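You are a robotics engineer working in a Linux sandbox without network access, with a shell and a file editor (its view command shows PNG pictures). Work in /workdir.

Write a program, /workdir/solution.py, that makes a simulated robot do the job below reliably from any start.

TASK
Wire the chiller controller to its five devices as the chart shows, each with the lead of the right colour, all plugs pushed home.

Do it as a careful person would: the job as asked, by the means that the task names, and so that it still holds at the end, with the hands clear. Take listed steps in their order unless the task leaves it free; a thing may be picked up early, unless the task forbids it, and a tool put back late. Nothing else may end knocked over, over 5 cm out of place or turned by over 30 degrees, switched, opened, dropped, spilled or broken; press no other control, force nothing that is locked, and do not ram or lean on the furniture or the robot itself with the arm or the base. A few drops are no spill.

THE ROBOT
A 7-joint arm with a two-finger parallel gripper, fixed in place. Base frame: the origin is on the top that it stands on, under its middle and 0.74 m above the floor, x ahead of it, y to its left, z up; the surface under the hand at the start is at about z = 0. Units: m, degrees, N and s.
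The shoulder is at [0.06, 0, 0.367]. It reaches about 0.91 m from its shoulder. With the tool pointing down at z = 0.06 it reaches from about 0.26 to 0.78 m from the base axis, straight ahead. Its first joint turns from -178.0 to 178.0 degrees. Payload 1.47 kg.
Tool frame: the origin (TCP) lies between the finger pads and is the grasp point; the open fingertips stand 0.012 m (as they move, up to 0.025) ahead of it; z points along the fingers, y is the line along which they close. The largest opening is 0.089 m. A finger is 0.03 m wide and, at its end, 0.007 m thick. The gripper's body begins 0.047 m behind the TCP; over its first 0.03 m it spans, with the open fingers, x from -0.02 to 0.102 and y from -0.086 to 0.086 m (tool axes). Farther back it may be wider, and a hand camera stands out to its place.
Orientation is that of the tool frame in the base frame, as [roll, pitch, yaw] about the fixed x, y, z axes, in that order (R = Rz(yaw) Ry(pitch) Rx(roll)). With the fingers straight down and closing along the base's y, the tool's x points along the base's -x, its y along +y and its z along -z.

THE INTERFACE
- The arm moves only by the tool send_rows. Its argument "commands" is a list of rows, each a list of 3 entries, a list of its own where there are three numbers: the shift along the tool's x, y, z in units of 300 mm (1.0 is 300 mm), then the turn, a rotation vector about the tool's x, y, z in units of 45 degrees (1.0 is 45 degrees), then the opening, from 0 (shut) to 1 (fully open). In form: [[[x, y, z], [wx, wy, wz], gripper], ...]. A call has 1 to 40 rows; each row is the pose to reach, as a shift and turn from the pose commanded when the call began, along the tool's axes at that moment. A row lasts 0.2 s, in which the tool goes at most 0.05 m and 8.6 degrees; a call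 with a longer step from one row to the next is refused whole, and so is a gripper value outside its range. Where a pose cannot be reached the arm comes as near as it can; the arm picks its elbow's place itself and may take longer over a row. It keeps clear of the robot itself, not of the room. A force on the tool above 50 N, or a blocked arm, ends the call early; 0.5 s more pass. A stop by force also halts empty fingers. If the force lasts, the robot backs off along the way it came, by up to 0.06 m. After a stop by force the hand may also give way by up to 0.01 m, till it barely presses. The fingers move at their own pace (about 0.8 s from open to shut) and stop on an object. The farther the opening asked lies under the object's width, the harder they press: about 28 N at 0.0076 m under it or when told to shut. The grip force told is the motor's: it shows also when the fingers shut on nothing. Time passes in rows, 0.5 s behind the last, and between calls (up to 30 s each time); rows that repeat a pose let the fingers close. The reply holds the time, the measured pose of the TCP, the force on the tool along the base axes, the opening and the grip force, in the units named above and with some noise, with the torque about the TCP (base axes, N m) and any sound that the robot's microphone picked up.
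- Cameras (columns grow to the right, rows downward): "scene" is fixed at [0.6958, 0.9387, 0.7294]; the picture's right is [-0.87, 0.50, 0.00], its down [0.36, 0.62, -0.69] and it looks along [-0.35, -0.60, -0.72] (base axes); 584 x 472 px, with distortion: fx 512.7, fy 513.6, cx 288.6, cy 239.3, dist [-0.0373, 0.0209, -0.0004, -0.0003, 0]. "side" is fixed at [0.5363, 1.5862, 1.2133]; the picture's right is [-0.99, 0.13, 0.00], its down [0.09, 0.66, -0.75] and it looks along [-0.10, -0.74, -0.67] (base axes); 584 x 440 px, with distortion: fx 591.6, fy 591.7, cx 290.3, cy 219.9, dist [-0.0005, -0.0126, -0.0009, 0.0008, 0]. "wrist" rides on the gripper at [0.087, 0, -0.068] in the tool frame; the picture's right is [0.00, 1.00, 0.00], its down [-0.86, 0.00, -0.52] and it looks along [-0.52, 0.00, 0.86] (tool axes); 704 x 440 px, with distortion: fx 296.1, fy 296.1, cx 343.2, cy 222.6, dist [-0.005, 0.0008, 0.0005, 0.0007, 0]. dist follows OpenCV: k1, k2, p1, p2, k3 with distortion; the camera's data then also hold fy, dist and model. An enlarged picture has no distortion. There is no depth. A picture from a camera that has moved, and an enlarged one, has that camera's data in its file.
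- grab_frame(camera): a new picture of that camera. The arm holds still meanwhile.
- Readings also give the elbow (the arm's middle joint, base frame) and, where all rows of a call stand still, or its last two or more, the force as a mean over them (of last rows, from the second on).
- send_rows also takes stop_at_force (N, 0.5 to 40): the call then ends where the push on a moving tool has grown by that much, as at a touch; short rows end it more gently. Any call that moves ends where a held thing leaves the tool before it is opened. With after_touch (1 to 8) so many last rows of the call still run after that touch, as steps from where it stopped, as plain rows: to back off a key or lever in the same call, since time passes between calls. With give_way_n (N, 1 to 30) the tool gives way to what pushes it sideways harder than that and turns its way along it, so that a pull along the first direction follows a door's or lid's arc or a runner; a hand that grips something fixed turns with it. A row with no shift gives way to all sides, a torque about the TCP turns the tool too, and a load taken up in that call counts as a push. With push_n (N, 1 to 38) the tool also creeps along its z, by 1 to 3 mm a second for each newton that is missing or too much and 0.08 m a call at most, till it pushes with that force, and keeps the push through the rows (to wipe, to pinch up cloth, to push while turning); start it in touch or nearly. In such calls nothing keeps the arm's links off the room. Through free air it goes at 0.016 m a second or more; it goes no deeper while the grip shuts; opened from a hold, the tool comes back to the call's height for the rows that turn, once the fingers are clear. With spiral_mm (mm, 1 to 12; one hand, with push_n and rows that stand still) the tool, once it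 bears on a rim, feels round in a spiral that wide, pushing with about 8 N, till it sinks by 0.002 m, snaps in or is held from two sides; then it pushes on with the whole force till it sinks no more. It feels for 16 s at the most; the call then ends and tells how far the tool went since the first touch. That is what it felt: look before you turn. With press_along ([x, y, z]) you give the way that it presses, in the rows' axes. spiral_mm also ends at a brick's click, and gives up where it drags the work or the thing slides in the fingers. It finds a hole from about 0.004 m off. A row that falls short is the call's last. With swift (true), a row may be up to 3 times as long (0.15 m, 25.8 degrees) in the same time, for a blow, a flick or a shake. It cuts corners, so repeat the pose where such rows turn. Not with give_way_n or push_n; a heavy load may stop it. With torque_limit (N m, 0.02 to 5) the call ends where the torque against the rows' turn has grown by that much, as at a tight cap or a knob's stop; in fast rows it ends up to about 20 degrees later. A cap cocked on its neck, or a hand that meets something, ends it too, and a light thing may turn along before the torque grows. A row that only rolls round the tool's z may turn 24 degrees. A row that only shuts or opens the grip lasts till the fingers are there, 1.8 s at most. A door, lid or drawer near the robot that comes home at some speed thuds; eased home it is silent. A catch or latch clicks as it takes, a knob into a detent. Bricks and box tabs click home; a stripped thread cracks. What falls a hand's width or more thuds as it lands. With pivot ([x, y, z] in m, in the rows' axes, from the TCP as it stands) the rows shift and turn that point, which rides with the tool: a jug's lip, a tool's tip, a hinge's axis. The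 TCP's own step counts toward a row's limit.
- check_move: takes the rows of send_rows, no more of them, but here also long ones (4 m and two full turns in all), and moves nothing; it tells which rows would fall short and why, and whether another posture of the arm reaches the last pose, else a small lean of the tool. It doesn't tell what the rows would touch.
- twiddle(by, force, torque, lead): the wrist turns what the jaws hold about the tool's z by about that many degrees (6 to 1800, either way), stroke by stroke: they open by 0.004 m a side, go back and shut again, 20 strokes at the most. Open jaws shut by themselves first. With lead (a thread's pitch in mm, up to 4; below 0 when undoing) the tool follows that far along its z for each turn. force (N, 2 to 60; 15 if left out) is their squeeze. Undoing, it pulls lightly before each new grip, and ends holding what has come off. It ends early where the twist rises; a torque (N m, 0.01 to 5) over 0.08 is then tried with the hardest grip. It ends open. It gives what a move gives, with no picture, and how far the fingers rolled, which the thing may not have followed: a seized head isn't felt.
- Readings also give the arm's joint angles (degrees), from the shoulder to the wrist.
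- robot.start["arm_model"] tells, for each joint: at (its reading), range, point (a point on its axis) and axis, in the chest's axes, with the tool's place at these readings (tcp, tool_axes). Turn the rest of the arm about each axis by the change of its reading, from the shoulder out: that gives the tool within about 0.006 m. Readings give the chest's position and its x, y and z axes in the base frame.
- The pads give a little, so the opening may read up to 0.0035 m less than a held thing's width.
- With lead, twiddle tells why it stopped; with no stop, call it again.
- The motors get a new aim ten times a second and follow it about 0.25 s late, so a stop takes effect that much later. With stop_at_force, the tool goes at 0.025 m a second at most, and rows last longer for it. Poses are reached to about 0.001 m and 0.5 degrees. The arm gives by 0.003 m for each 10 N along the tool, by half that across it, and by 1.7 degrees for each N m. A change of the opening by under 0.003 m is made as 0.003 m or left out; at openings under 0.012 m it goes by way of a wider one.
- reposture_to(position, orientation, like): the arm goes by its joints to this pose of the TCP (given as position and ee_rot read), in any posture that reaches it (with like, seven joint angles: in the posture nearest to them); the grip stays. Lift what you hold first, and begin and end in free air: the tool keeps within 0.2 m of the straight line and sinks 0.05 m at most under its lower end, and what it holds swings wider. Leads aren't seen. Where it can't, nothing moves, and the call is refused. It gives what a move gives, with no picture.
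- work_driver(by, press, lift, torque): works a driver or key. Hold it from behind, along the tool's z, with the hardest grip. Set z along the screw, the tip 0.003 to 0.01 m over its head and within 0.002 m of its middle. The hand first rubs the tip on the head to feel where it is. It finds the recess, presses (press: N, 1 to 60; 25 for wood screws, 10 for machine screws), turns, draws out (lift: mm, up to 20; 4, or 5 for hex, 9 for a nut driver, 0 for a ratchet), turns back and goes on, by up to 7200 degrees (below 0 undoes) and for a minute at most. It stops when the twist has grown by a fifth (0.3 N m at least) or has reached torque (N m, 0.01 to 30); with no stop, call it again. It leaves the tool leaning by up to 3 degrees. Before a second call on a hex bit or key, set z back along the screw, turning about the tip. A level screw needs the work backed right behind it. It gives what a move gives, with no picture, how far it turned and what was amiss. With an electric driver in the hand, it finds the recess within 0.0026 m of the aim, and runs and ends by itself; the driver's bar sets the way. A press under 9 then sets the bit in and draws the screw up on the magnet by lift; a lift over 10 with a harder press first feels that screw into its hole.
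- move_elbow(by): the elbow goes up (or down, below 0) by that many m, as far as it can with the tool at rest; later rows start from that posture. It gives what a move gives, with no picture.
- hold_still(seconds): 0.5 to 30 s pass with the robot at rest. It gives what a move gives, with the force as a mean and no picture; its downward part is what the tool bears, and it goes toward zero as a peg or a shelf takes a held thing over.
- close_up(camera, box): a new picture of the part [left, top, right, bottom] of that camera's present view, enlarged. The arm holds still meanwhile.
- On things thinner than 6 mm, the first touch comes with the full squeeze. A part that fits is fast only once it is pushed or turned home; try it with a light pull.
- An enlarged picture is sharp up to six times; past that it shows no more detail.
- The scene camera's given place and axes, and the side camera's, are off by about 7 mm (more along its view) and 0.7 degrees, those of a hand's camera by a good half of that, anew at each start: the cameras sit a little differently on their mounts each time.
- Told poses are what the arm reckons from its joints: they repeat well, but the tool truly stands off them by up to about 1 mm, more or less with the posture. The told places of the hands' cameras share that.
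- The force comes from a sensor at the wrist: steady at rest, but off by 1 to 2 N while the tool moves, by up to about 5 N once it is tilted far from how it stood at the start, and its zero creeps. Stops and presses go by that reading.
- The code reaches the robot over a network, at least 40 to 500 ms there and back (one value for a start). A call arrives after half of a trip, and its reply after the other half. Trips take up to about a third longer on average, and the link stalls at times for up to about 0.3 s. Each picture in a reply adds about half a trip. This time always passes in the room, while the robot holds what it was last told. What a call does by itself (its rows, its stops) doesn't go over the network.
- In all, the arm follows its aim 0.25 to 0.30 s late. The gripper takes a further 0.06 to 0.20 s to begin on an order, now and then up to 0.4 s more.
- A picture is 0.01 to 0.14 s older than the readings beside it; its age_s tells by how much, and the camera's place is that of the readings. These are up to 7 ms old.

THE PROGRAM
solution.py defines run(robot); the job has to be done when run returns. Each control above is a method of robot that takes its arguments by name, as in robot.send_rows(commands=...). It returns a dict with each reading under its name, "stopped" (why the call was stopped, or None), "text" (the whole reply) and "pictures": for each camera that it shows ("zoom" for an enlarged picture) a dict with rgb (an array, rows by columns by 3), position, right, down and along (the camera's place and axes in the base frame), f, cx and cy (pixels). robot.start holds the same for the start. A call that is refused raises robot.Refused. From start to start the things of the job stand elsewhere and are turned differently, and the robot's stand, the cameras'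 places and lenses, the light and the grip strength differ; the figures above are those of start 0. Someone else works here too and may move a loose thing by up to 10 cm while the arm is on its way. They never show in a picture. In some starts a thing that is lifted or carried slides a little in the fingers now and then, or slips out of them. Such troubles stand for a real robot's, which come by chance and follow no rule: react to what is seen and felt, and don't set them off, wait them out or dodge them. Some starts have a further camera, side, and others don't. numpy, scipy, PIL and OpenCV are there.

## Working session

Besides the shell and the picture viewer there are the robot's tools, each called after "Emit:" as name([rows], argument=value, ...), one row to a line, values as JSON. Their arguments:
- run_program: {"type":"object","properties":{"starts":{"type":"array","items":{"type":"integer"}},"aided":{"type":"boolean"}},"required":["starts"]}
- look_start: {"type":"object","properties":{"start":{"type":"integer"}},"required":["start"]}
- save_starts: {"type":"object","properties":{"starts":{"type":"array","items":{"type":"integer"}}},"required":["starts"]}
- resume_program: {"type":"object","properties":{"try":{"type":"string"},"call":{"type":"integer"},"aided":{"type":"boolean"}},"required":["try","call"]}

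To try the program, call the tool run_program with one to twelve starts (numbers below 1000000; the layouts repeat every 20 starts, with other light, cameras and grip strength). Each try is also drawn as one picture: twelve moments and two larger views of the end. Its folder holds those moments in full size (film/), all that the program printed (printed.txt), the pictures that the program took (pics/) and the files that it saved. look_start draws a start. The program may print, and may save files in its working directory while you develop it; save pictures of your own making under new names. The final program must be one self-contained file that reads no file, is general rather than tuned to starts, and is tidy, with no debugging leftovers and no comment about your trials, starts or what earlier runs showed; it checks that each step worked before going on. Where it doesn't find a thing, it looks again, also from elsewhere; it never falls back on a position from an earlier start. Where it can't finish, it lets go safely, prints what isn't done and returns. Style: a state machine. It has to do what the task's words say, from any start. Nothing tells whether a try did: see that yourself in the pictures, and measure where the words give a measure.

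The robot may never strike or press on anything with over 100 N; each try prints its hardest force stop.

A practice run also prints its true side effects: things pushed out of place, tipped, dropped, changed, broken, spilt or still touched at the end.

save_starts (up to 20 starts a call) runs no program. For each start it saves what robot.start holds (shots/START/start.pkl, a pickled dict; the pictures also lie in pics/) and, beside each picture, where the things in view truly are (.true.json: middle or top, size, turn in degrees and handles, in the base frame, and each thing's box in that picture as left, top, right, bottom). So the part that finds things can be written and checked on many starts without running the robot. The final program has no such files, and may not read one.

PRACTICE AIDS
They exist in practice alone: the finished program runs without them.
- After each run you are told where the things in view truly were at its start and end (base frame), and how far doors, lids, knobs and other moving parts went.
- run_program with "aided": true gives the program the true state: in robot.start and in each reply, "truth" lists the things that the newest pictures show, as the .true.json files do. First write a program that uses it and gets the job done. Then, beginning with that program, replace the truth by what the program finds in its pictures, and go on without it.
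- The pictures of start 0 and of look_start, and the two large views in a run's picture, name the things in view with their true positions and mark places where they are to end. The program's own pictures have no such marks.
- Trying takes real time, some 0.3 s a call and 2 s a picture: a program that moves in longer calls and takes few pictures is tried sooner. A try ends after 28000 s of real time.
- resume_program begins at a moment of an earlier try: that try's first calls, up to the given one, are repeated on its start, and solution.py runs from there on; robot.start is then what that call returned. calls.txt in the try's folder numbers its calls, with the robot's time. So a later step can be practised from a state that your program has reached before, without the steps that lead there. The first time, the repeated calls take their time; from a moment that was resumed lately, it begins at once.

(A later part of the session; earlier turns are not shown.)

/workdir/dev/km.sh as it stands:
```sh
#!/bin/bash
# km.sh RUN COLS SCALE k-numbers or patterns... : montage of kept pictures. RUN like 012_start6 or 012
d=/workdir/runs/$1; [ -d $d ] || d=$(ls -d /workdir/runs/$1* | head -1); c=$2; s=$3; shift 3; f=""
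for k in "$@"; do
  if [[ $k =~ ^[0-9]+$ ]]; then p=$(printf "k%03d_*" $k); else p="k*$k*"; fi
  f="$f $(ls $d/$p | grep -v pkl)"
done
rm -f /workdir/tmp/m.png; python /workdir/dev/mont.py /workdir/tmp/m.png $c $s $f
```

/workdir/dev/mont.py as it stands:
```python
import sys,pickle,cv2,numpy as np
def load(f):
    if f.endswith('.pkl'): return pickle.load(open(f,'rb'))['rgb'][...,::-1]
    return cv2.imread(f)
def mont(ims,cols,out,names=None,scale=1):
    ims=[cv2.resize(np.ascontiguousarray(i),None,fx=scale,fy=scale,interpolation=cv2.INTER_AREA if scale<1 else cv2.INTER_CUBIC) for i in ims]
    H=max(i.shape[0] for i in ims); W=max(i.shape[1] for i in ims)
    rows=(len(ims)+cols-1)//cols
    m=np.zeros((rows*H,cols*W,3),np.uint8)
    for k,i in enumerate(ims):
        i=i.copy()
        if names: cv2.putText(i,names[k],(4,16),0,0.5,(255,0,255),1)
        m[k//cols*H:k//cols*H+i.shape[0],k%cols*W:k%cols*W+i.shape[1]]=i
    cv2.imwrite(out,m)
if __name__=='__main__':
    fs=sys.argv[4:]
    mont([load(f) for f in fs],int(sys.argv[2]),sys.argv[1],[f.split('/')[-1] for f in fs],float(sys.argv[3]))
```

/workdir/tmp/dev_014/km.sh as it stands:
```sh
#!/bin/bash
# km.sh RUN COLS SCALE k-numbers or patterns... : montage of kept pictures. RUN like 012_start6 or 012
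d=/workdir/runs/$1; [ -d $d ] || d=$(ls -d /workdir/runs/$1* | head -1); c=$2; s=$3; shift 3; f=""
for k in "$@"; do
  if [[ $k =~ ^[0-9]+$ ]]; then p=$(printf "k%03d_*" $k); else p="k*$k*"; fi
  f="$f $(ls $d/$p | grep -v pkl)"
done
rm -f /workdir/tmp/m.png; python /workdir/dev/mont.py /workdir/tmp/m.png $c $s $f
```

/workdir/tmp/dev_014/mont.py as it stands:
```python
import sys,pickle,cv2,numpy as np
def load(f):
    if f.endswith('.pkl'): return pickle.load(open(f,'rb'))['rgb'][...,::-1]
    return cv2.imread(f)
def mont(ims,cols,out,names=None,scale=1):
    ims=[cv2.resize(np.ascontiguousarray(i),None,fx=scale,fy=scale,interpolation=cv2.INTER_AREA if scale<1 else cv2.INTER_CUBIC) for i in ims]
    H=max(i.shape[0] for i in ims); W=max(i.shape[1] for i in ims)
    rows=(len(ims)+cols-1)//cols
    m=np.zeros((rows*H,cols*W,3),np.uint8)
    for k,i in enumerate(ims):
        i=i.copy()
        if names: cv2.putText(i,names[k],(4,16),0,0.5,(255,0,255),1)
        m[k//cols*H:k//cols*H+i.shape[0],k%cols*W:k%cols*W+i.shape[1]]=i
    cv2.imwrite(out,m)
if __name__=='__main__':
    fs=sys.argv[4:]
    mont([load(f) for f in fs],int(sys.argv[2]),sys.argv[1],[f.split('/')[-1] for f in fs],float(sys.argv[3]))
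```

Emit:
run_program(starts=[4,5,9,10,11,14])

```text
start 4: the program ran to its end; ended at 719 s after 369 calls; force stops 0; side effects: none; picture: runs/020_start4/film.png
truly, at the start (base frame, m): red lead middle [0.398, 0.281, 0.003]; red plug middle [0.553, 0.436, 0.007], turned -45.0 degrees; red plug middle [0.243, 0.125, 0.007], turned -45.0 degrees; blue lead middle [0.269, 0.278, 0.003]; blue plug middle [0.387, 0.464, 0.007], turned 147.0 degrees; blue plug middle [0.152, 0.093, 0.007], turned -32.0 degrees; black lead middle [0.47, 0.301, 0.003]; black plug middle [0.633, 0.448, 0.007], turned -48.0 degrees; black plug middle [0.306, 0.155, 0.007], turned 132.0 degrees; green lead middle [0.448, 0.41, 0.003]; green plug middle [0.609, 0.56, 0.007], turned -49.0 degrees; green plug middle [0.286, 0.262, 0.007], turned 133.0 degrees; yellow lead middle [0.391, 0.334, 0.003]; yellow plug middle [0.56, 0.474, 0.007], turned 123.0 degrees; yellow plug middle [0.233, 0.182, 0.007], turned -46.0 degrees; wiring chart middle [0.601, -0.016, 0.133], turned -136.0 degrees
truly, at the end (base frame, m): red lead middle [0.53, 0.445, 0.019]; red plug middle [0.526, 0.294, 0.04], turned 49.0 degrees; red plug middle [0.678, 0.446, 0.04], turned -135.0 degrees; blue lead middle [0.453, 0.377, 0.021]; blue plug middle [0.591, 0.359, 0.04], turned -152.0 degrees; blue plug middle [0.47, 0.237, 0.041], turned -124.0 degrees; black lead middle [0.354, 0.271, 0.017]; black plug middle [0.358, 0.126, 0.04], turned -130.0 degrees; black plug middle [0.498, 0.266, 0.04], turned -137.0 degrees; green lead middle [0.275, 0.201, 0.021]; green plug middle [0.413, 0.181, 0.04], turned -137.0 degrees; green plug middle [0.305, 0.073, 0.04], turned -133.0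 degrees; yellow lead middle [0.276, 0.174, 0.024]; yellow plug middle [0.442, 0.209, 0.04], turned 45.0 degrees; yellow plug middle [0.245, 0.012, 0.04], turned 44.0 degrees
All five leads are wired and pushed home.

start 5: the program ran to its end; ended at 676 s after 343 calls; force stops 0; side effects: none; picture: runs/020_start5/film.png
truly, at the start (base frame, m): red lead middle [0.42, 0.278, 0.003]; red plug middle [0.561, 0.446, 0.007], turned -40.0 degrees; red plug middle [0.278, 0.11, 0.007], turned -39.0 degrees; blue lead middle [0.339, 0.314, 0.003]; blue plug middle [0.475, 0.486, 0.007], turned -40.0 degrees; blue plug middle [0.199, 0.145, 0.007], turned -41.0 degrees; black lead middle [0.53, 0.349, 0.003]; black plug middle [0.678, 0.512, 0.007], turned -43.0 degrees; black plug middle [0.38, 0.189, 0.007], turned 137.0 degrees; green lead middle [0.467, 0.432, 0.003]; green plug middle [0.625, 0.584, 0.007], turned -46.0 degrees; green plug middle [0.297, 0.293, 0.007], turned 126.0 degrees; yellow lead middle [0.392, 0.3, 0.003]; yellow plug middle [0.535, 0.467, 0.007], turned 139.0 degrees; yellow plug middle [0.249, 0.133, 0.007], turned -40.0 degrees; wiring chart middle [0.665, 0.02, 0.133], turned -135.0 degrees
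truly, at the end (base frame, m): red lead middle [0.563, 0.477, 0.018]; red plug middle [0.714, 0.481, 0.04], turned 44.0 degrees; red plug middle [0.562, 0.329, 0.04], turned 48.0 degrees; blue lead middle [0.487, 0.409, 0.02]; blue plug middle [0.627, 0.394, 0.04], turned 40.0 degrees; blue plug middle [0.505, 0.272, 0.04], turned -130.0 degrees; black lead middle [0.389, 0.306, 0.017]; black plug middle [0.394, 0.161, 0.04], turned 41.0 degrees; black plug middle [0.533, 0.301, 0.04], turned -148.0 degrees; green lead middle [0.318, 0.241, 0.02]; green plug middle [0.34, 0.108, 0.04], turned 56.0 degrees; green plug middle [0.449, 0.216, 0.04], turned -142.0 degrees; yellow lead middle [0.313, 0.211, 0.023]; yellow plug middle [0.281, 0.048, 0.04], turned -135.0 degrees; yellow plug middle [0.477, 0.244, 0.04], turned -129.0 degrees
All five leads are wired and pushed home.

start 9: the program ran to its end; ended at 672 s after 354 calls; force stops 0; side effects: none; picture: runs/020_start9/film.png
truly, at the start (base frame, m): red lead middle [0.426, 0.224, 0.003]; red plug middle [0.581, 0.38, 0.007], turned -45.0 degrees; red plug middle [0.271, 0.069, 0.007], turned -44.0 degrees; blue lead middle [0.327, 0.273, 0.003]; blue plug middle [0.473, 0.438, 0.007], turned 138.0 degrees; blue plug middle [0.183, 0.107, 0.007], turned -41.0 degrees; black lead middle [0.523, 0.288, 0.003]; black plug middle [0.661, 0.459, 0.007], turned -39.0 degrees; black plug middle [0.383, 0.118, 0.007], turned 141.0 degrees; green lead middle [0.499, 0.395, 0.005]; green plug middle [0.664, 0.539, 0.007], turned -50.0 degrees; green plug middle [0.339, 0.244, 0.007], turned 138.0 degrees; yellow lead middle [0.426, 0.314, 0.004]; yellow plug middle [0.56, 0.486,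 0.007], turned -29.0 degrees; yellow plug middle [0.27, 0.16, 0.007], turned 134.0 degrees
truly, at the end (base frame, m): red lead middle [0.602, 0.445, 0.019]; red plug middle [0.597, 0.294, 0.04], turned -136.0 degrees; red plug middle [0.749, 0.446, 0.04], turned -135.0 degrees; blue lead middle [0.525, 0.378, 0.02]; blue plug middle [0.662, 0.359, 0.04], turned 35.0 degrees; blue plug middle [0.54, 0.237, 0.04], turned -130.0 degrees; black lead middle [0.425, 0.271, 0.018]; black plug middle [0.429, 0.126, 0.04], turned -132.0 degrees; black plug middle [0.569, 0.266, 0.04], turned -136.0 degrees; green lead middle [0.354, 0.207, 0.021]; green plug middle [0.376, 0.072, 0.04], turned -135.0 degrees; green plug middle [0.484, 0.181, 0.041], turned -128.0 degrees; yellow lead middle [0.347, 0.176, 0.023]; yellow plug middle [0.316, 0.013, 0.04], turned 43.0 degrees; yellow plug middle [0.512, 0.209, 0.04], turned 47.0 degrees
All five leads are wired and pushed home.

start 10: the program ran to its end; ended at 605 s after 339 calls; force stops 0; side effects: none; picture: runs/020_start10/film.png
truly, at the start (base frame, m): red lead middle [0.433, 0.316, 0.003]; red plug middle [0.589, 0.472, 0.007], turned -45.0 degrees; red plug middle [0.278, 0.161, 0.007], turned -45.0 degrees; blue lead middle [0.322, 0.292, 0.003]; blue plug middle [0.424, 0.487, 0.007], turned 146.0 degrees; blue plug middle [0.221, 0.096, 0.007], turned -26.0 degrees; black lead middle [0.505, 0.346, 0.003]; black plug middle [0.663, 0.5, 0.007], turned -46.0 degrees; black plug middle [0.346, 0.195, 0.007], turned 134.0 degrees; green lead middle [0.391, 0.381, 0.005]; green plug middle [0.539, 0.542, 0.007], turned -38.0 degrees; green plug middle [0.23, 0.231, 0.007],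 turned 137.0 degrees; yellow lead middle [0.413, 0.367, 0.004]; yellow plug middle [0.578, 0.51, 0.007], turned 135.0 degrees; yellow plug middle [0.221, 0.271, 0.007], turned -79.0 degrees
truly, at the end (base frame, m): red lead middle [0.563, 0.478, 0.018]; red plug middle [0.714, 0.481, 0.04], turned 44.0 degrees; red plug middle [0.561, 0.33, 0.04], turned 46.0 degrees; blue lead middle [0.483, 0.406, 0.019]; blue plug middle [0.627, 0.395, 0.04], turned 43.0 degrees; blue plug middle [0.505, 0.273, 0.04], turned 48.0 degrees; black lead middle [0.388, 0.305, 0.017]; black plug middle [0.393, 0.161, 0.04], turned -131.0 degrees; black plug middle [0.533, 0.301, 0.04], turned -138.0 degrees; green lead middle [0.322, 0.245, 0.02]; green plug middle [0.341, 0.108, 0.04], turned 47.0 degrees; green plug middle [0.449, 0.216, 0.04], turned 42.0 degrees; yellow lead middle [0.313, 0.211, 0.023]; yellow plug middle [0.281, 0.048, 0.04], turned -81.0 degrees; yellow plug middle [0.477, 0.244, 0.04], turned 47.0 degrees
All five leads are wired and pushed home.

start 11: the program ran to its end; ended at 742 s after 368 calls; force stops 0; side effects: none; picture: runs/020_start11/film.png
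truly, at the start (base frame, m): red lead middle [0.39, 0.172, 0.004]; red plug middle [0.546, 0.325, 0.007], turned -40.0 degrees; red plug middle [0.222, 0.03, 0.007], turned 131.0 degrees; blue lead middle [0.339, 0.281, 0.007]; blue plug middle [0.464, 0.461, 0.007], turned -40.0 degrees; blue plug middle [0.212, 0.102, 0.007], turned 143.0 degrees; black lead middle [0.535, 0.297, 0.003]; black plug middle [0.676, 0.466, 0.007], turned -40.0 degrees; black plug middle [0.392, 0.13, 0.007], turned 140.0 degrees; green lead middle [0.408, 0.325, 0.003]; green plug middle [0.566, 0.477, 0.007], turned -46.0 degrees; green plug middle [0.242, 0.181, 0.007], turned 131.0 degrees; yellow lead middle [0.448, 0.25, 0.004]; yellow plug middle [0.576, 0.428, 0.007], turned 140.0 degrees; yellow plug middle [0.317, 0.074, 0.007], turned -43.0 degrees; wiring chart middle [0.749, 0.071, 0.133], turned -133.0 degrees
truly, at the end (base frame, m): red lead middle [0.597, 0.44, 0.019]; red plug middle [0.749, 0.446, 0.04], turned -136.0 degrees; red plug middle [0.597, 0.294, 0.04], turned -130.0 degrees; blue lead middle [0.52, 0.373, 0.021]; blue plug middle [0.662, 0.359, 0.04], turned -135.0 degrees; blue plug middle [0.541, 0.237, 0.04], turned -135.0 degrees; black lead middle [0.437, 0.279, 0.017]; black plug middle [0.429, 0.125, 0.04], turned 46.0 degrees; black plug middle [0.569, 0.266, 0.04], turned 45.0 degrees; green lead middle [0.358, 0.21, 0.02]; green plug middle [0.376, 0.073, 0.04], turned 48.0 degrees; green plug middle [0.484, 0.181, 0.04], turned 45.0 degrees; yellow lead middle [0.348, 0.171, 0.018]; yellow plug middle [0.512, 0.209, 0.04], turned 46.0 degrees; yellow plug middle [0.316, 0.013, 0.04], turned 45.0 degrees; wiring chart middle [0.749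, 0.071, 0.133], turned -133.0 degrees
lay_out: reposture_to was refused: it found no way there; nothing moved
All five leads are wired and pushed home.

start 14: the program ran to its end; ended at 679 s after 349 calls; force stops 0; side effects: none; picture: runs/020_start14/film.png
truly, at the start (base frame, m): red lead middle [0.379, 0.31, 0.003]; red plug middle [0.525, 0.474, 0.007], turned -41.0 degrees; red plug middle [0.232, 0.146, 0.007], turned -41.0 degrees; blue lead middle [0.347, 0.512, 0.003]; blue plug middle [0.505, 0.665, 0.007], turned 134.0 degrees; blue plug middle [0.189, 0.36, 0.007], turned -46.0 degrees; black lead middle [0.504, 0.408, 0.003]; black plug middle [0.65, 0.573, 0.007], turned -42.0 degrees; black plug middle [0.356, 0.246, 0.007], turned 138.0 degrees; green lead middle [0.313, 0.414, 0.003]; green plug middle [0.478, 0.56, 0.007], turned -49.0 degrees; green plug middle [0.147, 0.271, 0.007], turned 131.0 degrees; yellow lead middle [0.411, 0.423, 0.003]; yellow plug middle [0.563, 0.582, 0.007], turned 136.0 degrees; yellow plug middle [0.259, 0.265, 0.007], turned -44.0 degrees
truly, at the end (base frame, m): red lead middle [0.529, 0.514, 0.019]; red plug middle [0.678, 0.517, 0.04], turned 44.0 degrees; red plug middle [0.526, 0.365, 0.04], turned 42.0 degrees; blue lead middle [0.454, 0.448, 0.02]; blue plug middle [0.47, 0.308, 0.04], turned 50.0 degrees; blue plug middle [0.591, 0.43, 0.04], turned -134.0 degrees; black lead middle [0.354, 0.342, 0.018]; black plug middle [0.358, 0.196, 0.04], turned 44.0 degrees; black plug middle [0.498, 0.336, 0.04], turned -140.0 degrees; green lead middle [0.282, 0.277, 0.02]; green plug middle [0.305, 0.143, 0.041], turned 54.0 degrees; green plug middle [0.413, 0.252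, 0.04], turned -125.0 degrees; yellow lead middle [0.278, 0.247, 0.023]; yellow plug middle [0.245, 0.083, 0.04], turned -137.0 degrees; yellow plug middle [0.441, 0.28, 0.04], turned -141.0 degrees; wiring chart middle [0.682, 0.146, 0.133], turned -133.0 degrees
All five leads are wired and pushed home.
```

```bash
cd /workdir; python dev/an.py 020; grep -B12 -A14 REFUSED runs/020_start11/log.txt | cut -c1-220
```

```text
== 020_start10 match [0.87, 0.72] chart [0.96, 0.91] miny -283 snap<=22 n10 seat -15.2 F 2.0
    k032 yellow gap 6.2 w 13.5
== 020_start11 match [0.85, 0.75] chart [0.5, 0.38, 0.97, 0.91] miny -261 snap<=22 n10 seat -14.9 F 1.8
    k002 black lean 20 0 -1
    k002 black TROUBLE reposture_to was refused: it found no way there; nothing moved
    k002 black put down [ -40. -150.]
    k004 yellow landed [-160.0, -124.0] for [177.0, -125.0]
== 020_start14 match [0.85, 0.72] chart [0.43, 0.32, 0.96, 0.89] miny -263 snap<=32 n10 seat -14.6 F 3.0
== 020_start4 match [0.86, 0.7] chart [0.92, 0.91] miny -318 snap<=22 n10 seat -15.5 F 1.6
    k027 yellow landed [212.0, -262.0] for [167.0, -238.0]
    k027 pick  #173 send 13 {'stop_at_force': 3} t344.9 p[ 208.6 -263.6 26. ] F[-0.6 -0.1 0.6] w24.4/0.5 J[ 72 22 -2 164
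    k032 green lean 20 0 1
    k033 green put down [ 10. -90.]
    k035 green landed [6.0, -91.0] for [176.0, -263.0]
    k040 green landed [217.0, -318.0] for [149.0, -240.0]
== 020_start5 match [0.86, 0.7] chart [0.97, 0.9] miny -244 snap<=27 n10 seat -14.9 F 1.4
== 020_start9 match [0.86, 0.74] chart [0.91, 0.35, 0.96, 0.51, 0.95, 0.78] miny -271 snap<=27 n10 seat -14.9 F 2.5
  #38 repo 0  t61.8 p[-217.4  -77.3  108.6] F[-0.1 -0.3  0. ] w23.6/0.0 J[ 35  56   0  75  10  29 157] 
  #39 close_up {'camera': 'wrist', 'box': [222, 131, 462, 281]} 
saved k002_pick
pick black at [-256.  -81.] h-175 moved [2. 1.] s 0.68 0.67 0.36
lean 20 0 -1
  #40 send 4  t64.3 p[-230.4  -79.    66.5] F[ 0.2 -0.4  0. ] w23.6/0.1 J[ 36  64  -1  68  10  29 158] 
  #41 send 13 {'stop_at_force': 3} t67.6 p[-243.8  -79.9   29.2] F[0.4 0.3 1.3] w23.6/0.1 J[ 37  73  -1  57  10  30 159] ['stopped in row 13: the force on the tool changed by as much as was asked; the commanded pose now 
  #42 send 2  t69.4 p[-243.8  -80.    29.2] F[-0.1  0.2  0.4] w13.6/28.2 J[ 37  73  -1  57  10  30 159] 
gap 0.8 w 13.6
  #43 send 18 {'stop_at_force': 4} t73.8 p[-215.4  -78.1  108.3] F[ 0.   0.  -0.1] w13.6/27.6 J[ 37  56  -1  76  12  29 157] 
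STATE lay_out
landing [ 177. -125.]
#44 reposture_to REFUSED it found no way there; nothing moved
TROUBLE reposture_to was refused: it found no way there; nothing moved
STATE recover
STATE put_down
put down [ -40. -150.]
  #44 repo 0  t79.6 p[ -40.  -162.1  108.6] F[-0.1 -0.2 -0.1] w13.6/28.4 J[ 50  35  -1 108 -29  43 -64] 
  #45 send 5  t81.4 p[ -39.5 -161.6   48.5] F[-0.3 -0.7  0. ] w13.6/28.2 J[ 50  43  -2 106 -31  37 -60] 
  #46 send 7 {'stop_at_force': 3} t83.4 p[ -41.  -162.    33.3] F[ 0.1 -0.7  0.8] w13.6/27.2 J[ 50  45  -3 104 -32  36 -60] ['stopped in row 6: the force on the tool changed by as much as was asked; the commanded pose no
  #47 send 2  t85.0 p[ -40.2 -161.2   33.4] F[ 0.3 -0.4  0.2] w23.6/0.1 J[ 50  45  -3 105 -32  36 -60] 
  #48 send 6  t87.0 p[ -39.2 -190.4  112.9] F[ 0.3 -0.6  0.1] w23.6/0.0 J[ 51  35   0 107 -29  45 -61] 
STATE survey
  #49 repo 0  t89.0 p[   0.4 -100.3  360.4] F[ 0.1 -0.1  0.3] w23.6/0.1 J[  25   11    3   98   17   77 -112] 
  #50 close_up {'camera': 'wrist', 'box': [20, 0, 430, 256]} 
  #51 close_up {'camera': 'wrist', 'box': [274, 0, 684, 256]} 
   red [ 0.3786 -0.0933] h-4 s0.99 lean 20 roll 0 clutter 0.00 cost 2.38
```

Emit:
run_program(starts=[16,18,19,20,22,23])

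```text
start 16: the program ran to its end; ended at 632 s after 345 calls; force stops 0; side effects: none; picture: runs/021_start16/film.png
truly, at the start (base frame, m): red lead middle [0.426, 0.183, 0.005]; red plug middle [0.586, 0.333, 0.007], turned -56.0 degrees; red plug middle [0.282, 0.017, 0.007], turned 140.0 degrees; blue lead middle [0.445, 0.407, 0.003]; blue plug middle [0.629, 0.525, 0.007], turned -54.0 degrees; blue plug middle [0.282, 0.266, 0.007], turned 144.0 degrees; black lead middle [0.483, 0.283, 0.003]; black plug middle [0.621, 0.454, 0.007], turned -37.0 degrees; black plug middle [0.335, 0.12, 0.007], turned 137.0 degrees; green lead middle [0.379, 0.309, 0.004]; green plug middle [0.521, 0.477, 0.007], turned -43.0 degrees; green plug middle [0.231, 0.147, 0.007], turned 137.0 degrees; yellow lead middle [0.55, 0.325, 0.003]; yellow plug middle [0.684, 0.499, 0.007], turned -35.0 degrees; yellow plug middle [0.415, 0.151, 0.007], turned -37.0 degrees
truly, at the end (base frame, m): red lead middle [0.563, 0.407, 0.019]; red plug middle [0.714, 0.411, 0.04], turned 52.0 degrees; red plug middle [0.562, 0.259, 0.04], turned -136.0 degrees; blue lead middle [0.491, 0.342, 0.02]; blue plug middle [0.505, 0.202, 0.04], turned 47.0 degrees; blue plug middle [0.627, 0.324, 0.04], turned 129.0 degrees; black lead middle [0.388, 0.235, 0.017]; black plug middle [0.393, 0.09, 0.04], turned 40.0 degrees; black plug middle [0.533, 0.23, 0.04], turned 177.0 degrees; green lead middle [0.319, 0.172, 0.02]; green plug middle [0.34, 0.037, 0.04], turned 178.0 degrees; green plug middle [0.449, 0.145, 0.04], turned -135.0 degrees; yellow lead middle [0.313, 0.141, 0.023]; yellow plug middle [0.281, -0.023, 0.04], turned -158.0 degrees; yellow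 plug middle [0.477, 0.174, 0.04], turned 47.0 degrees; wiring chart middle [0.725, 0.037, 0.133], turned -138.0 degrees
All five leads are wired and pushed home.

start 18: the program ran to its end; ended at 669 s after 345 calls; force stops 0; side effects: none; picture: runs/021_start18/film.png
truly, at the start (base frame, m): red lead middle [0.429, 0.239, 0.003]; red plug middle [0.583, 0.396, 0.007], turned -44.0 degrees; red plug middle [0.275, 0.082, 0.007], turned -44.0 degrees; blue lead middle [0.299, 0.241, 0.003]; blue plug middle [0.433, 0.415, 0.007], turned 142.0 degrees; blue plug middle [0.165, 0.067, 0.007], turned -33.0 degrees; black lead middle [0.499, 0.249, 0.003]; black plug middle [0.658, 0.401, 0.007], turned -47.0 degrees; black plug middle [0.338, 0.099, 0.007], turned 133.0 degrees; green lead middle [0.387, 0.289, 0.003]; green plug middle [0.539, 0.448, 0.007], turned -45.0 degrees; green plug middle [0.241, 0.125, 0.007], turned 141.0 degrees; yellow lead middle [0.436, 0.319, 0.003]; yellow plug middle [0.588, 0.478, 0.007], turned 136.0 degrees; yellow plug middle [0.284, 0.16, 0.007], turned -44.0 degrees
truly, at the end (base frame, m): red lead middle [0.563, 0.408, 0.019]; red plug middle [0.714, 0.411, 0.04], turned 43.0 degrees; red plug middle [0.562, 0.259, 0.04], turned -140.0 degrees; blue lead middle [0.487, 0.339, 0.02]; blue plug middle [0.627, 0.324, 0.04], turned 37.0 degrees; blue plug middle [0.505, 0.202, 0.04], turned -129.0 degrees; black lead middle [0.39, 0.236, 0.017]; black plug middle [0.394, 0.09, 0.04], turned -105.0 degrees; black plug middle [0.533, 0.23, 0.04], turned -139.0 degrees; green lead middle [0.32, 0.173, 0.021]; green plug middle [0.34, 0.037, 0.041], turned 64.0 degrees; green plug middle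 [0.449, 0.146, 0.04], turned 39.0 degrees; yellow lead middle [0.313, 0.141, 0.023]; yellow plug middle [0.281, -0.023, 0.04], turned -141.0 degrees; yellow plug middle [0.477, 0.174, 0.04], turned 49.0 degrees
All five leads are wired and pushed home.

start 19: the program ran to its end; ended at 656 s after 341 calls; force stops 0; side effects: none; picture: runs/021_start19/film.png
truly, at the start (base frame, m): red lead middle [0.417, 0.233, 0.003]; red plug middle [0.573, 0.388, 0.007], turned 135.0 degrees; red plug middle [0.263, 0.075, 0.007], turned -41.0 degrees; blue lead middle [0.307, 0.221, 0.004]; blue plug middle [0.419, 0.41, 0.007], turned -74.0 degrees; blue plug middle [0.194, 0.033, 0.007], turned 149.0 degrees; black lead middle [0.53, 0.306, 0.003]; black plug middle [0.68, 0.467, 0.007], turned -43.0 degrees; black plug middle [0.378, 0.148, 0.007], turned 137.0 degrees; green lead middle [0.336, 0.309, 0.003]; green plug middle [0.512, 0.44, 0.007], turned -54.0 degrees; green plug middle [0.158, 0.18, 0.007], turned 126.0 degrees; yellow lead middle [0.403, 0.261, 0.004]; yellow plug middle [0.55, 0.423, 0.007], turned -45.0 degrees; yellow plug middle [0.288, 0.077, 0.008], turned 166.0 degrees
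truly, at the end (base frame, m): red lead middle [0.563, 0.407, 0.019]; red plug middle [0.714, 0.411, 0.04], turned 44.0 degrees; red plug middle [0.562, 0.259, 0.04], turned 46.0 degrees; blue lead middle [0.488, 0.341, 0.02]; blue plug middle [0.627, 0.324, 0.04], turned 48.0 degrees; blue plug middle [0.505, 0.202, 0.04], turned 25.0 degrees; black lead middle [0.389, 0.235, 0.016]; black plug middle [0.393, 0.091, 0.04], turned 35.0 degrees; black plug middle [0.533, 0.23, 0.04], turned -138.0 degrees; green lead middle [0.32, 0.174, 0.024]; green plug middle [0.341, 0.037, 0.04], turned 51.0 degrees; green plug middle [0.449, 0.145, 0.04], turned 41.0 degrees; yellow lead middle [0.313, 0.142, 0.024]; yellow plug middle [0.281, -0.023, 0.04], turned 45.0 degrees; yellow plug middle [0.477, 0.174, 0.04], turned 45.0 degrees
All five leads are wired and pushed home.

start 20: the program ran to its end; ended at 751 s after 371 calls; force stops 0; side effects: none; picture: runs/021_start20/film.png
truly, at the start (base frame, m): red lead middle [0.359, 0.308, 0.003]; red plug middle [0.502, 0.475, 0.007], turned -40.0 degrees; red plug middle [0.216, 0.141, 0.007], turned -40.0 degrees; blue lead middle [0.307, 0.444, 0.003]; blue plug middle [0.473, 0.588, 0.007], turned 130.0 degrees; blue plug middle [0.141, 0.3, 0.007], turned -49.0 degrees; black lead middle [0.46, 0.384, 0.003]; black plug middle [0.617, 0.538, 0.007], turned -46.0 degrees; black plug middle [0.302, 0.232, 0.007], turned 133.0 degrees; green lead middle [0.327, 0.409, 0.003]; green plug middle [0.492, 0.554, 0.007], turned -49.0 degrees; green plug middle [0.161, 0.265, 0.007], turned 131.0 degrees; yellow lead middle [0.426, 0.446, 0.003]; yellow plug middle [0.581, 0.601, 0.007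], turned 135.0 degrees; yellow plug middle [0.271, 0.29, 0.007], turned -45.0 degrees; wiring chart middle [0.664, 0.102, 0.133], turned -130.0 degrees
truly, at the end (base frame, m): red lead middle [0.54, 0.518, 0.022]; red plug middle [0.526, 0.365, 0.04], turned -136.0 degrees; red plug middle [0.678, 0.517, 0.04], turned 41.0 degrees; blue lead middle [0.455, 0.448, 0.02]; blue plug middle [0.47, 0.308, 0.04], turned 50.0 degrees; blue plug middle [0.592, 0.43, 0.04], turned 76.0 degrees; black lead middle [0.351, 0.337, 0.016]; black plug middle [0.358, 0.196, 0.039], turned -115.0 degrees; black plug middle [0.498, 0.336, 0.04], turned -137.0 degrees; green lead middle [0.283, 0.278, 0.02]; green plug middle [0.305, 0.143, 0.04], turned 51.0 degrees; green plug middle [0.413, 0.252, 0.04], turned 122.0 degrees; yellow lead middle [0.279, 0.246, 0.021]; yellow plug middle [0.441, 0.28, 0.04], turned 45.0 degrees; yellow plug middle [0.245, 0.083, 0.04], turned 44.0 degrees
All five leads are wired and pushed home.

start 22: the program ran to its end; ended at 851 s after 414 calls; force stops 0; side effects: none; picture: runs/021_start22/film.png
truly, at the start (base frame, m): red lead middle [0.423, 0.47, 0.003]; red plug middle [0.578, 0.626, 0.007], turned -44.0 degrees; red plug middle [0.269, 0.313, 0.007], turned -44.0 degrees; blue lead middle [0.248, 0.409, 0.005]; blue plug middle [0.356, 0.593, 0.007], turned 175.0 degrees; blue plug middle [0.097, 0.251, 0.007], turned -48.0 degrees; black lead middle [0.469, 0.44, 0.003]; black plug middle [0.614, 0.605, 0.007], turned -42.0 degrees; black plug middle [0.322, 0.277, 0.007], turned 138.0 degrees; green lead middle [0.314, 0.475, 0.004]; green plug middle [0.459, 0.64, 0.007], turned -43.0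 degrees; green plug middle [0.179, 0.303, 0.007], turned 155.0 degrees; yellow lead middle [0.357, 0.301, 0.003]; yellow plug middle [0.512, 0.457, 0.007], turned 135.0 degrees; yellow plug middle [0.203, 0.145, 0.007], turned -45.0 degrees; wiring chart middle [0.58, 0.078, 0.133], turned -132.0 degrees
truly, at the end (base frame, m): red lead middle [0.499, 0.554, 0.019]; red plug middle [0.491, 0.4, 0.04], turned 45.0 degrees; red plug middle [0.643, 0.552, 0.04], turned -129.0 degrees; blue lead middle [0.407, 0.47, 0.021]; blue plug middle [0.555, 0.465, 0.04], turned 46.0 degrees; blue plug middle [0.434, 0.344, 0.039], turned 129.0 degrees; black lead middle [0.32, 0.376, 0.017]; black plug middle [0.323, 0.232, 0.04], turned 39.0 degrees; black plug middle [0.463, 0.372, 0.04], turned 44.0 degrees; green lead middle [0.235, 0.298, 0.02]; green plug middle [0.378, 0.287, 0.04], turned -135.0 degrees; green plug middle [0.27, 0.178, 0.04], turned -135.0 degrees; yellow lead middle [0.243, 0.28, 0.018]; yellow plug middle [0.406, 0.315, 0.04], turned 45.0 degrees; yellow plug middle [0.21, 0.119, 0.04], turned 46.0 degrees
pick: the fingers did not close on the plug alone
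lay_out: a move was stopped: stopped in row 2: the force on the tool changed by as much as was asked; the commanded pose now lies on the row's line, as far along as the tool got
pick: something holds the plug down
All five leads are wired and pushed home.

start 23: the program ran to its end; ended at 776 s after 409 calls; force stops 0; side effects: none; picture: runs/021_start23/film.png
truly, at the start (base frame, m): red lead middle [0.441, 0.322, 0.003]; red plug middle [0.596, 0.477, 0.007], turned -45.0 degrees; red plug middle [0.285, 0.166, 0.007], turned -44.0 degrees; blue lead middle [0.339, 0.29, 0.003]; blue plug middle [0.444, 0.483, 0.007], turned -33.0 degrees; blue plug middle [0.226, 0.102, 0.007], turned 149.0 degrees; black lead middle [0.515, 0.329, 0.003]; black plug middle [0.662, 0.493, 0.007], turned -42.0 degrees; black plug middle [0.367, 0.166, 0.007], turned 138.0 degrees; green lead middle [0.446, 0.461, 0.005]; green plug middle [0.612, 0.604, 0.007], turned -45.0 degrees; green plug middle [0.271, 0.329, 0.007], turned 127.0 degrees; yellow lead middle [0.366, 0.328, 0.006]; yellow plug middle [0.535, 0.468, 0.007], turned 140.0 degrees; yellow plug middle [0.187, 0.201, 0.007], turned -54.0 degrees; wiring chart middle [0.725, 0.09, 0.133], turned -139.0 degrees
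truly, at the end (base frame, m): red lead middle [0.564, 0.478, 0.018]; red plug middle [0.714, 0.481, 0.04], turned 44.0 degrees; red plug middle [0.562, 0.329, 0.04], turned 46.0 degrees; blue lead middle [0.481, 0.401, 0.02]; blue plug middle [0.505, 0.273, 0.041], turned 131.0 degrees; blue plug middle [0.626, 0.394, 0.04], turned -141.0 degrees; black lead middle [0.384, 0.301, 0.017]; black plug middle [0.534, 0.301, 0.04], turned -133.0 degrees; black plug middle [0.393, 0.161, 0.04], turned -139.0 degrees; green lead middle [0.31, 0.234, 0.018]; green plug middle [0.34, 0.108, 0.04], turned 21.0 degrees; green plug middle [0.449, 0.216, 0.04], turned 111.0 degrees; yellow lead middle [0.312, 0.211, 0.026]; yellow plug middle [0.477, 0.244, 0.04], turned 45.0 degrees; yellow plug middle [0.281, 0.048, 0.04], turned 44.0 degrees
pick: something holds the plug down
pick: something holds the plug down
pick: the fingers came down on something
pick: something holds the plug down
All five leads are wired and pushed home.
```

```bash
cd /workdir; cp solution.py tmp/sol_021.py; python dev/an.py 021
```

```text
== 021_start16 match [0.86, 0.7] chart [0.95, 0.71] miny -319 snap<=22 n10 seat -14.9 F 1.8
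    k047 green landed [204.0, -319.0] for [167.0, -266.0]
== 021_start18 match [0.81, 0.74] chart [0.94, 0.93] miny -312 snap<=27 n10 seat -14.9 F 2.3
    k047 green landed [202.0, -312.0] for [167.0, -266.0]
== 021_start19 match [0.85, 0.7] chart [0.94, 0.91] miny -319 snap<=22 n10 seat -15.5 F 1.8
    k007 black landed [89.0, -309.0] for [47.0, -266.0]
    k027 yellow landed [170.0, -306.0] for [127.0, -266.0]
    k042 green lean 20 0 1
    k047 green landed [198.0, -319.0] for [167.0, -266.0]
== 021_start20 match [0.84, 0.7] chart [0.96, 0.88] miny -304 snap<=27 n10 seat -14.9 F 2.7
    k007 pick black at [ 206. -154.] h38 moved [-1. -2.] s 0.48 0.48 0.24
    k023 yellow hold -4.0 20.5 0 -> -5.3 21.4 -9.7 s0.92
    k023 yellow put down [ 50. -80.]
    k035 pick  #224 send 13 {'stop_at_force': 3} t470.7 p[ 256. -201.3 26. ] F[ 0. -0.3 -0.1] w24.4/0.1 J[ 69 22 0 164 -
== 021_start22 match [0.87, 0.71] chart [0.97, 0.89] miny -267 snap<=27 n10 seat -16.1 F 5.3
    k007 yellow landed [197.0, -267.0] for [150.0, -247.0]
    k022 red gap 9.7 w 3.2
    k022 red TROUBLE the fingers did not close on the plug alone
    k044 lay_out  #272 ['stopped in row 2: the force on the tool changed by as much as was asked; the commanded pose now li
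    k044 green TROUBLE a move was stopped: stopped in row 2: the force on the tool changed by as much as was asked; the commanded pose now lies o
    k044 green put down [ 30. -110.]
    k046 pick green at [ 14. -107.] h86 moved [ 0. 11.] s 0.69 0.68 0.52
    k046 green landed [14.0, -107.0] for [241.0, -192.0]
    k046 green TROUBLE something holds the plug down
    k048 green lean 20 6 1
    k049 green put down [ 40. -110.]
    k051 green landed [36.0, -112.0] for [241.0, -192.0]
    k064 seated 3 -16.1 s0.85
== 021_start23 match [0.81, 0.72] chart [0.95, 0.94] miny -276 snap<=22 n10 seat -15.8 F 10.3
    k002 black lean 20 0 1
    k007 pick black at [ 206. -241.] h26 moved [-1. -5.] s 0.47 0.47 0.22
    k032 pick  #199 send 13 {'stop_at_force': 3} t398.4 p[ 268.1 -196. 27.7] F[1.1 0.1 3.9] w24.5/0.1 J[ 74 22 -24 161 -
    k032 yellow TROUBLE something holds the plug down
    k044 pick  #267 send 13 {'stop_at_force': 3} t537.9 p[ 267.1 -194.8 28. ] F[ 1.1 -0.9 5.9] w24.5/0.4 J[ 73 22 -23 16
    k044 yellow TROUBLE something holds the plug down
    k046 yellow TROUBLE the fingers came down on something
    k047 yellow tug yellow at [ -21. -185.] to [ 100. -170.] h168 swing 0 way 0.31 lean 0 0
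    k049 yellow TROUBLE something holds the plug down
    k056 yellow landed [200.0, -161.0] for [210.0, -235.0]
```

```bash
cd /workdir; awk '/saved k031/,/saved k033/' runs/021_start23/log.txt | cut -c1-330; awk '/saved k045/,/saved k050/' runs/021_start23/log.txt | cut -c1-250;  dev/km.sh 021_start23 2 0.8 31 32 45 46 47 48 49 50
```

```text
saved k031_bench
STATE pick
  #196 repo 0  t393.1 p[ 270.9 -207.6  111.2] F[0.6 0.4 0. ] w24.5/0.1 J[ 62  -9   0 172 -18  19  33] 
  #197 close_up {'camera': 'wrist', 'box': [222, 127, 463, 277]} 
saved k032_pick
pick yellow at [ 271. -194.] h1 moved [-3.  2.] s 0.91 0.91 0.46
lean 0 6 1
  #198 send 4  t395.2 p[ 267.5 -200.6   66.4] F[0.7 0.4 0. ] w24.5/0.0 J[ 57   7  -3 168 -45   8  52] 
  #199 send 13 {'stop_at_force': 3} t398.4 p[ 268.1 -196.    27.7] F[1.1 0.1 3.9] w24.5/0.1 J[ 74  22 -24 161 -70  -3  75] ["out of reach, approached as far as the arm can: row 12 (row 12: the arm would meet the robot's body; short by ", 'stopped in row 12: the force on the tool changed by as much as was asked; the commanded pos
  #200 send 2  t399.9 p[ 268.1 -194.6   27.4] F[2.  1.  8.3] w13.6/28.1 J[ 74  23 -24 161 -70  -4  74] 
gap 0.8 w 13.6
  #201 send 18 {'stop_at_force': 4} t400.8 p[ 268.1 -194.7   27.4] F[1.1 0.3 2.7] w13.6/27.7 J[ 74  23 -25 161 -70  -4  75] ['stopped in row 1: the force on the tool changed by as much as was asked; the commanded pose now lies on the ro']
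  #202 send 2 {'stop_at_force': 4} t401.6 p[ 267.5 -195.2   27.4] F[ 0.8  0.1 -0.1] w13.6/27.4 J[ 74  23 -24 161 -70  -4  74] ['stopped in row 1: the force on the tool changed by as much as was asked; the commanded pose now lies on the ro']
TROUBLE something holds the plug down
STATE recover
  #203 send 2  t403.0 p[ 267.6 -195.    27.6] F[0.  1.1 1.8] w23.9/0.1 J[ 74  22 -24 161 -70  -3  74] 
  #204 send 6  t404.9 p[ 267.4 -204.3  111.8] F[ 0.5  0.2 -0.1] w24.5/0.0 J[ 57  -9   6 172 -15  19  30] 
STATE survey
  #205 repo 0  t408.5 p[ -0.5 -99.8 359.9] F[ 0.4  0.2 -0.5] w24.5/0.0 J[  32    9    2  102   18   74 -108] 
  #206 close_up {'camera': 'wrist', 'box': [20, 0, 430, 256]} 
  #207 close_up {'camera': 'wrist', 'box': [274, 0, 684, 256]} 
   yellow [ 0.2735 -0.1932] h1 s1.02 lean 0 roll 6 clutter 0.12 cost 6.01
   yellow [-0.1616 -0.1386] h161 s0.76 lean 0 roll 0 clutter 2.04 cost 6.07
   green [-0.313  -0.1725] h-179 s0.98 lean 30 roll 0 clutter 0.04 cost 6.12
   green [ 0.1278 -0.2195] h-9 s0.91 lean 0 roll 0 clutter 0.80 cost 5.00
saved k033_bench
saved k045_bench
STATE pick
  #276 repo 0  t552.1 p[-160.7 -137.4  111. ] F[ 0.9 -0.1 -0.2] w24.5/0.1 J[  40   55    8   71   -9   54 -161] 
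  #277 close_up {'camera': 'wrist', 'box': [223, 126, 466, 277]} 
saved k046_pick
pick yellow at [-161. -138.] h160 moved [ 3. -0.] s 0.76 0.76 0.43
lean 0 0 1
  #278 send 4  t555.0 p[-157.  -140.3   64.4] F[ 0.7 -0.  -0.4] w24.5/0.0 J[  40   59    8   72   -9   50 -156] 
  #279 send 13 {'stop_at_force': 3} t557.5 p[-157.4 -139.1   40.5] F[0.3 0.8 1. ] w24.5/0.2 J[  40   62    8   70   -9   48 -156] ['stopped in row 9: the force on the tool changed by as much as was asked; the commanded pose now lies on the ro']
TROUBLE the fingers came down on something
STATE recover
  #280 send 2  t558.6 p[-157.3 -139.3   40.5] F[0.7 0.7 1.3] w24.5/0.5 J[  40   62    8   70   -9   48 -156] 
  #281 send 6  t560.7 p[-157.3 -140.4  125.1] F[ 0.4 -0.6 -0.3] w24.5/0.0 J[  39   53    9   73   -9   55 -156] 
STATE survey
  #282 repo 0  t562.6 p[   0.4 -100.1  360.8] F[ 0.6 -0.   0.5] w24.5/0.0 J[  31    9    2  102   18   74 -108] 
  #283 close_up {'camera': 'wrist', 'box': [20, 0, 430, 256]} 
  #284 close_up {'camera': 'wrist', 'box': [274, 0, 684, 256]} 
   yellow [ 0.2731 -0.1907] h4 s1.01 lean 10 roll 0 clutter 0.01 cost 8.46
   yellow [-0.1637 -0.1383] h163 s0.74 lean 0 roll 0 clutter 2.14 cost 8.70
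  #285 repo 0  t565.2 p[-120.6 -100.4  359.3] F[ 0.6 -0.1 -0.3] w24.5/0.0 J[  33   35    4   64   16   84 -101] 
  #286 close_up {'camera': 'wrist', 'box': [20, 0, 430, 256]} 
  #287 close_up {'camera': 'wrist', 'box': [274, 0, 684, 256]} 
   yellow [ 0.2728 -0.1916] h2 s1.02 lean 0 roll 6 clutter 0.16 cost 8.54
   yellow [-0.1633 -0.1384] h164 s0.76 lean 0 roll 0 clutter 2.40 cost 8.91
  #288 repo 0  t568.3 p[ 120.6 -100.1  360.5] F[ 0.4 -0.2  0.2] w24.5/0.0 J[  27  -14    2  127   19   73 -112] 
  #289 close_up {'camera': 'wrist', 'box': [20, 0, 430, 256]} 
  #290 close_up {'camera': 'wrist', 'box': [274, 0, 684, 256]} 
   yellow [ 0.2723 -0.1907] h4 s1.01 lean 10 roll 0 clutter 0.05 cost 8.52
   yellow [-0.1641 -0.1379] h165 s0.73 lean 0 roll 0 clutter 2.16 cost 8.77
saved k047_bench
STATE tug
tug yellow at [ -21. -185.] to [ 100. -170.] h168 swing 0 way 0.31 lean 0 0
  #291 repo 0  t571.2 p[ -17.5 -186.2  110.1] F[ 0.6 -0.2 -0.3] w24.5/0.0 J[  44   30    7  115   -6   35 -159] 
  #292 send 4  t572.7 p[ -17.  -185.8   65.2] F[ 0.7 -0.  -0.3] w24.5/0.1 J[  44   36    6  114   -8   29 -158] 
  #293 send 13 {'stop_at_force': 3} t575.9 p[ -17.5 -185.5   25.9] F[0.8 0.2 0.7] w24.5/0.3 J[  44   42    6  113   -9   25 -156] ['stopped in row 13: the force on the tool changed by as much as was asked; the commanded pose now lies on the r']
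  #294 send 2  t577.5 p[ -17.5 -185.4   25.9] F[ 0.7 -0.1  0. ] w4.0/28.0 J[  44   42    6  113   -9   25 -156] 
gap 0.9 w 4.0
  #295 send 15 {'stop_at_force': 6} t581.2 p[   0.8 -183.7   91. ] F[ 0.6 -0.1 -0.4] w4.0/28.2 J[  42   31    9  119   -8   30 -157] 
  #296 send 22 {'stop_at_force': 6} t586.3 p[ 100.5 -170.   100.1] F[ 0.1 -0.3  0. ] w4.0/27.8 J[  38   16   11  142   -8   22 -158] 
  #297 send 16 {'stop_at_force': 4} t590.2 p[ 100.2 -170.    33.6] F[ 0.6 -0.1  2. ] w4.0/27.8 J[  43   29    5  139  -11   12 -155] ['stopped in row 16: the force on the tool changed by as much as was asked; the commanded pose now lies on the r']
  #298 send 2  t591.7 p[ 100.6 -170.2   33. ] F[ 0.6 -0.6  0.2] w23.6/0.0 J[  43   29    5  140  -11   12 -155] 
  #299 send 6  t593.7 p[ 101.6 -169.5  117.4] F[ 0.2 -0.2 -0.4] w23.9/0.1 J[  37   13   12  142   -6   25 -159] 
STATE survey
  #300 repo 0  t595.6 p[   0.3 -100.1  359.8] F[ 0.3 -0.1 -0.3] w23.9/0.0 J[  29    9    5  102   18   74 -107] 
  #301 close_up {'camera': 'wrist', 'box': [20, 0, 430, 256]} 
  #302 close_up {'camera': 'wrist', 'box': [274, 0, 684, 256]} 
   yellow [-0.0504 -0.1451] h175 s0.95 lean 0 roll 0 clutter 0.86 cost 3.90
saved k048_bench
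STATE pick
  #303 repo 0  t598.4 p[ -46.5 -145.1  109.8] F[ 0.5 -0.4  0.2] w23.9/0.0 J[  25   37   22  108  -21   40 -161] 
  #304 close_up {'camera': 'wrist', 'box': [222, 128, 465, 280]} 
saved k049_pick
pick yellow at [ -49. -147.] h176 moved [ 2. -2.] s 0.89 0.89 0.50
lean 0 0 1
  #305 send 4  t600.5 p[ -44.8 -147.6   65.1] F[-0.  -0.4 -0.1] w23.9/0.1 J[  27   42   20  107  -24   35 -159] 
  #306 send 13 {'stop_at_force': 3} t603.4 p[ -45.3 -146.9   30.1] F[ 0.7 -0.   1.6] w23.9/0.0 J[  28   47   18  105  -26   32 -157] ['stopped in row 11: the force on the tool changed by as much as was asked; the commanded pose now lies on the r']
  #307 send 2  t604.9 p[ -45.2 -146.9   30.3] F[0.7 0.1 0.7] w13.6/28.2 J[  28   47   18  106  -26   32 -157] 
gap 5.1 w 13.6
  #308 send 19 {'stop_at_force': 4} t609.5 p[ -44.  -143.8  111.2] F[ 1.2  2.6 -1.8] w13.6/28.2 J[  24   36   24  108  -22   40 -160] ['stopped in row 19: the force on the tool changed by as much as was asked; the commanded pose now lies on the r']
  #309 send 18 {'stop_at_force': 4} t613.9 p[ -45.5 -147.7   31.1] F[ 0.6 -0.1  0.1] w13.6/27.9 J[  27   47   20  105  -28   32 -156] 
TROUBLE something holds the plug down
STATE recover
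  #310 send 2  t615.4 p[ -45.7 -147.7   31.2] F[0.6 0.2 0.4] w23.6/0.0 J[  27   47   20  105  -28   32 -156] 
  #311 send 6  t617.3 p[ -45.8 -148.6  117. ] F[ 0.5 -0.4  0. ] w23.6/0.0 J[  23   36   26  108  -23   41 -159] 
STATE survey
  #312 repo 0  t619.3 p[ -0.2 -99.4 360.3] F[ 0.6  0.1 -0.1] w23.6/0.1 J[  30    9    3  102   18   74 -108] 
  #313 close_up {'camera': 'wrist', 'box': [20, 0, 430, 256]} 
  #314 close_up {'camera': 'wrist', 'box': [274, 0, 684, 256]} 
   yellow [-0.0504 -0.1482] h177 s1.00 lean 0 roll 0 clutter 1.30 cost 6.75
saved k050_bench
```

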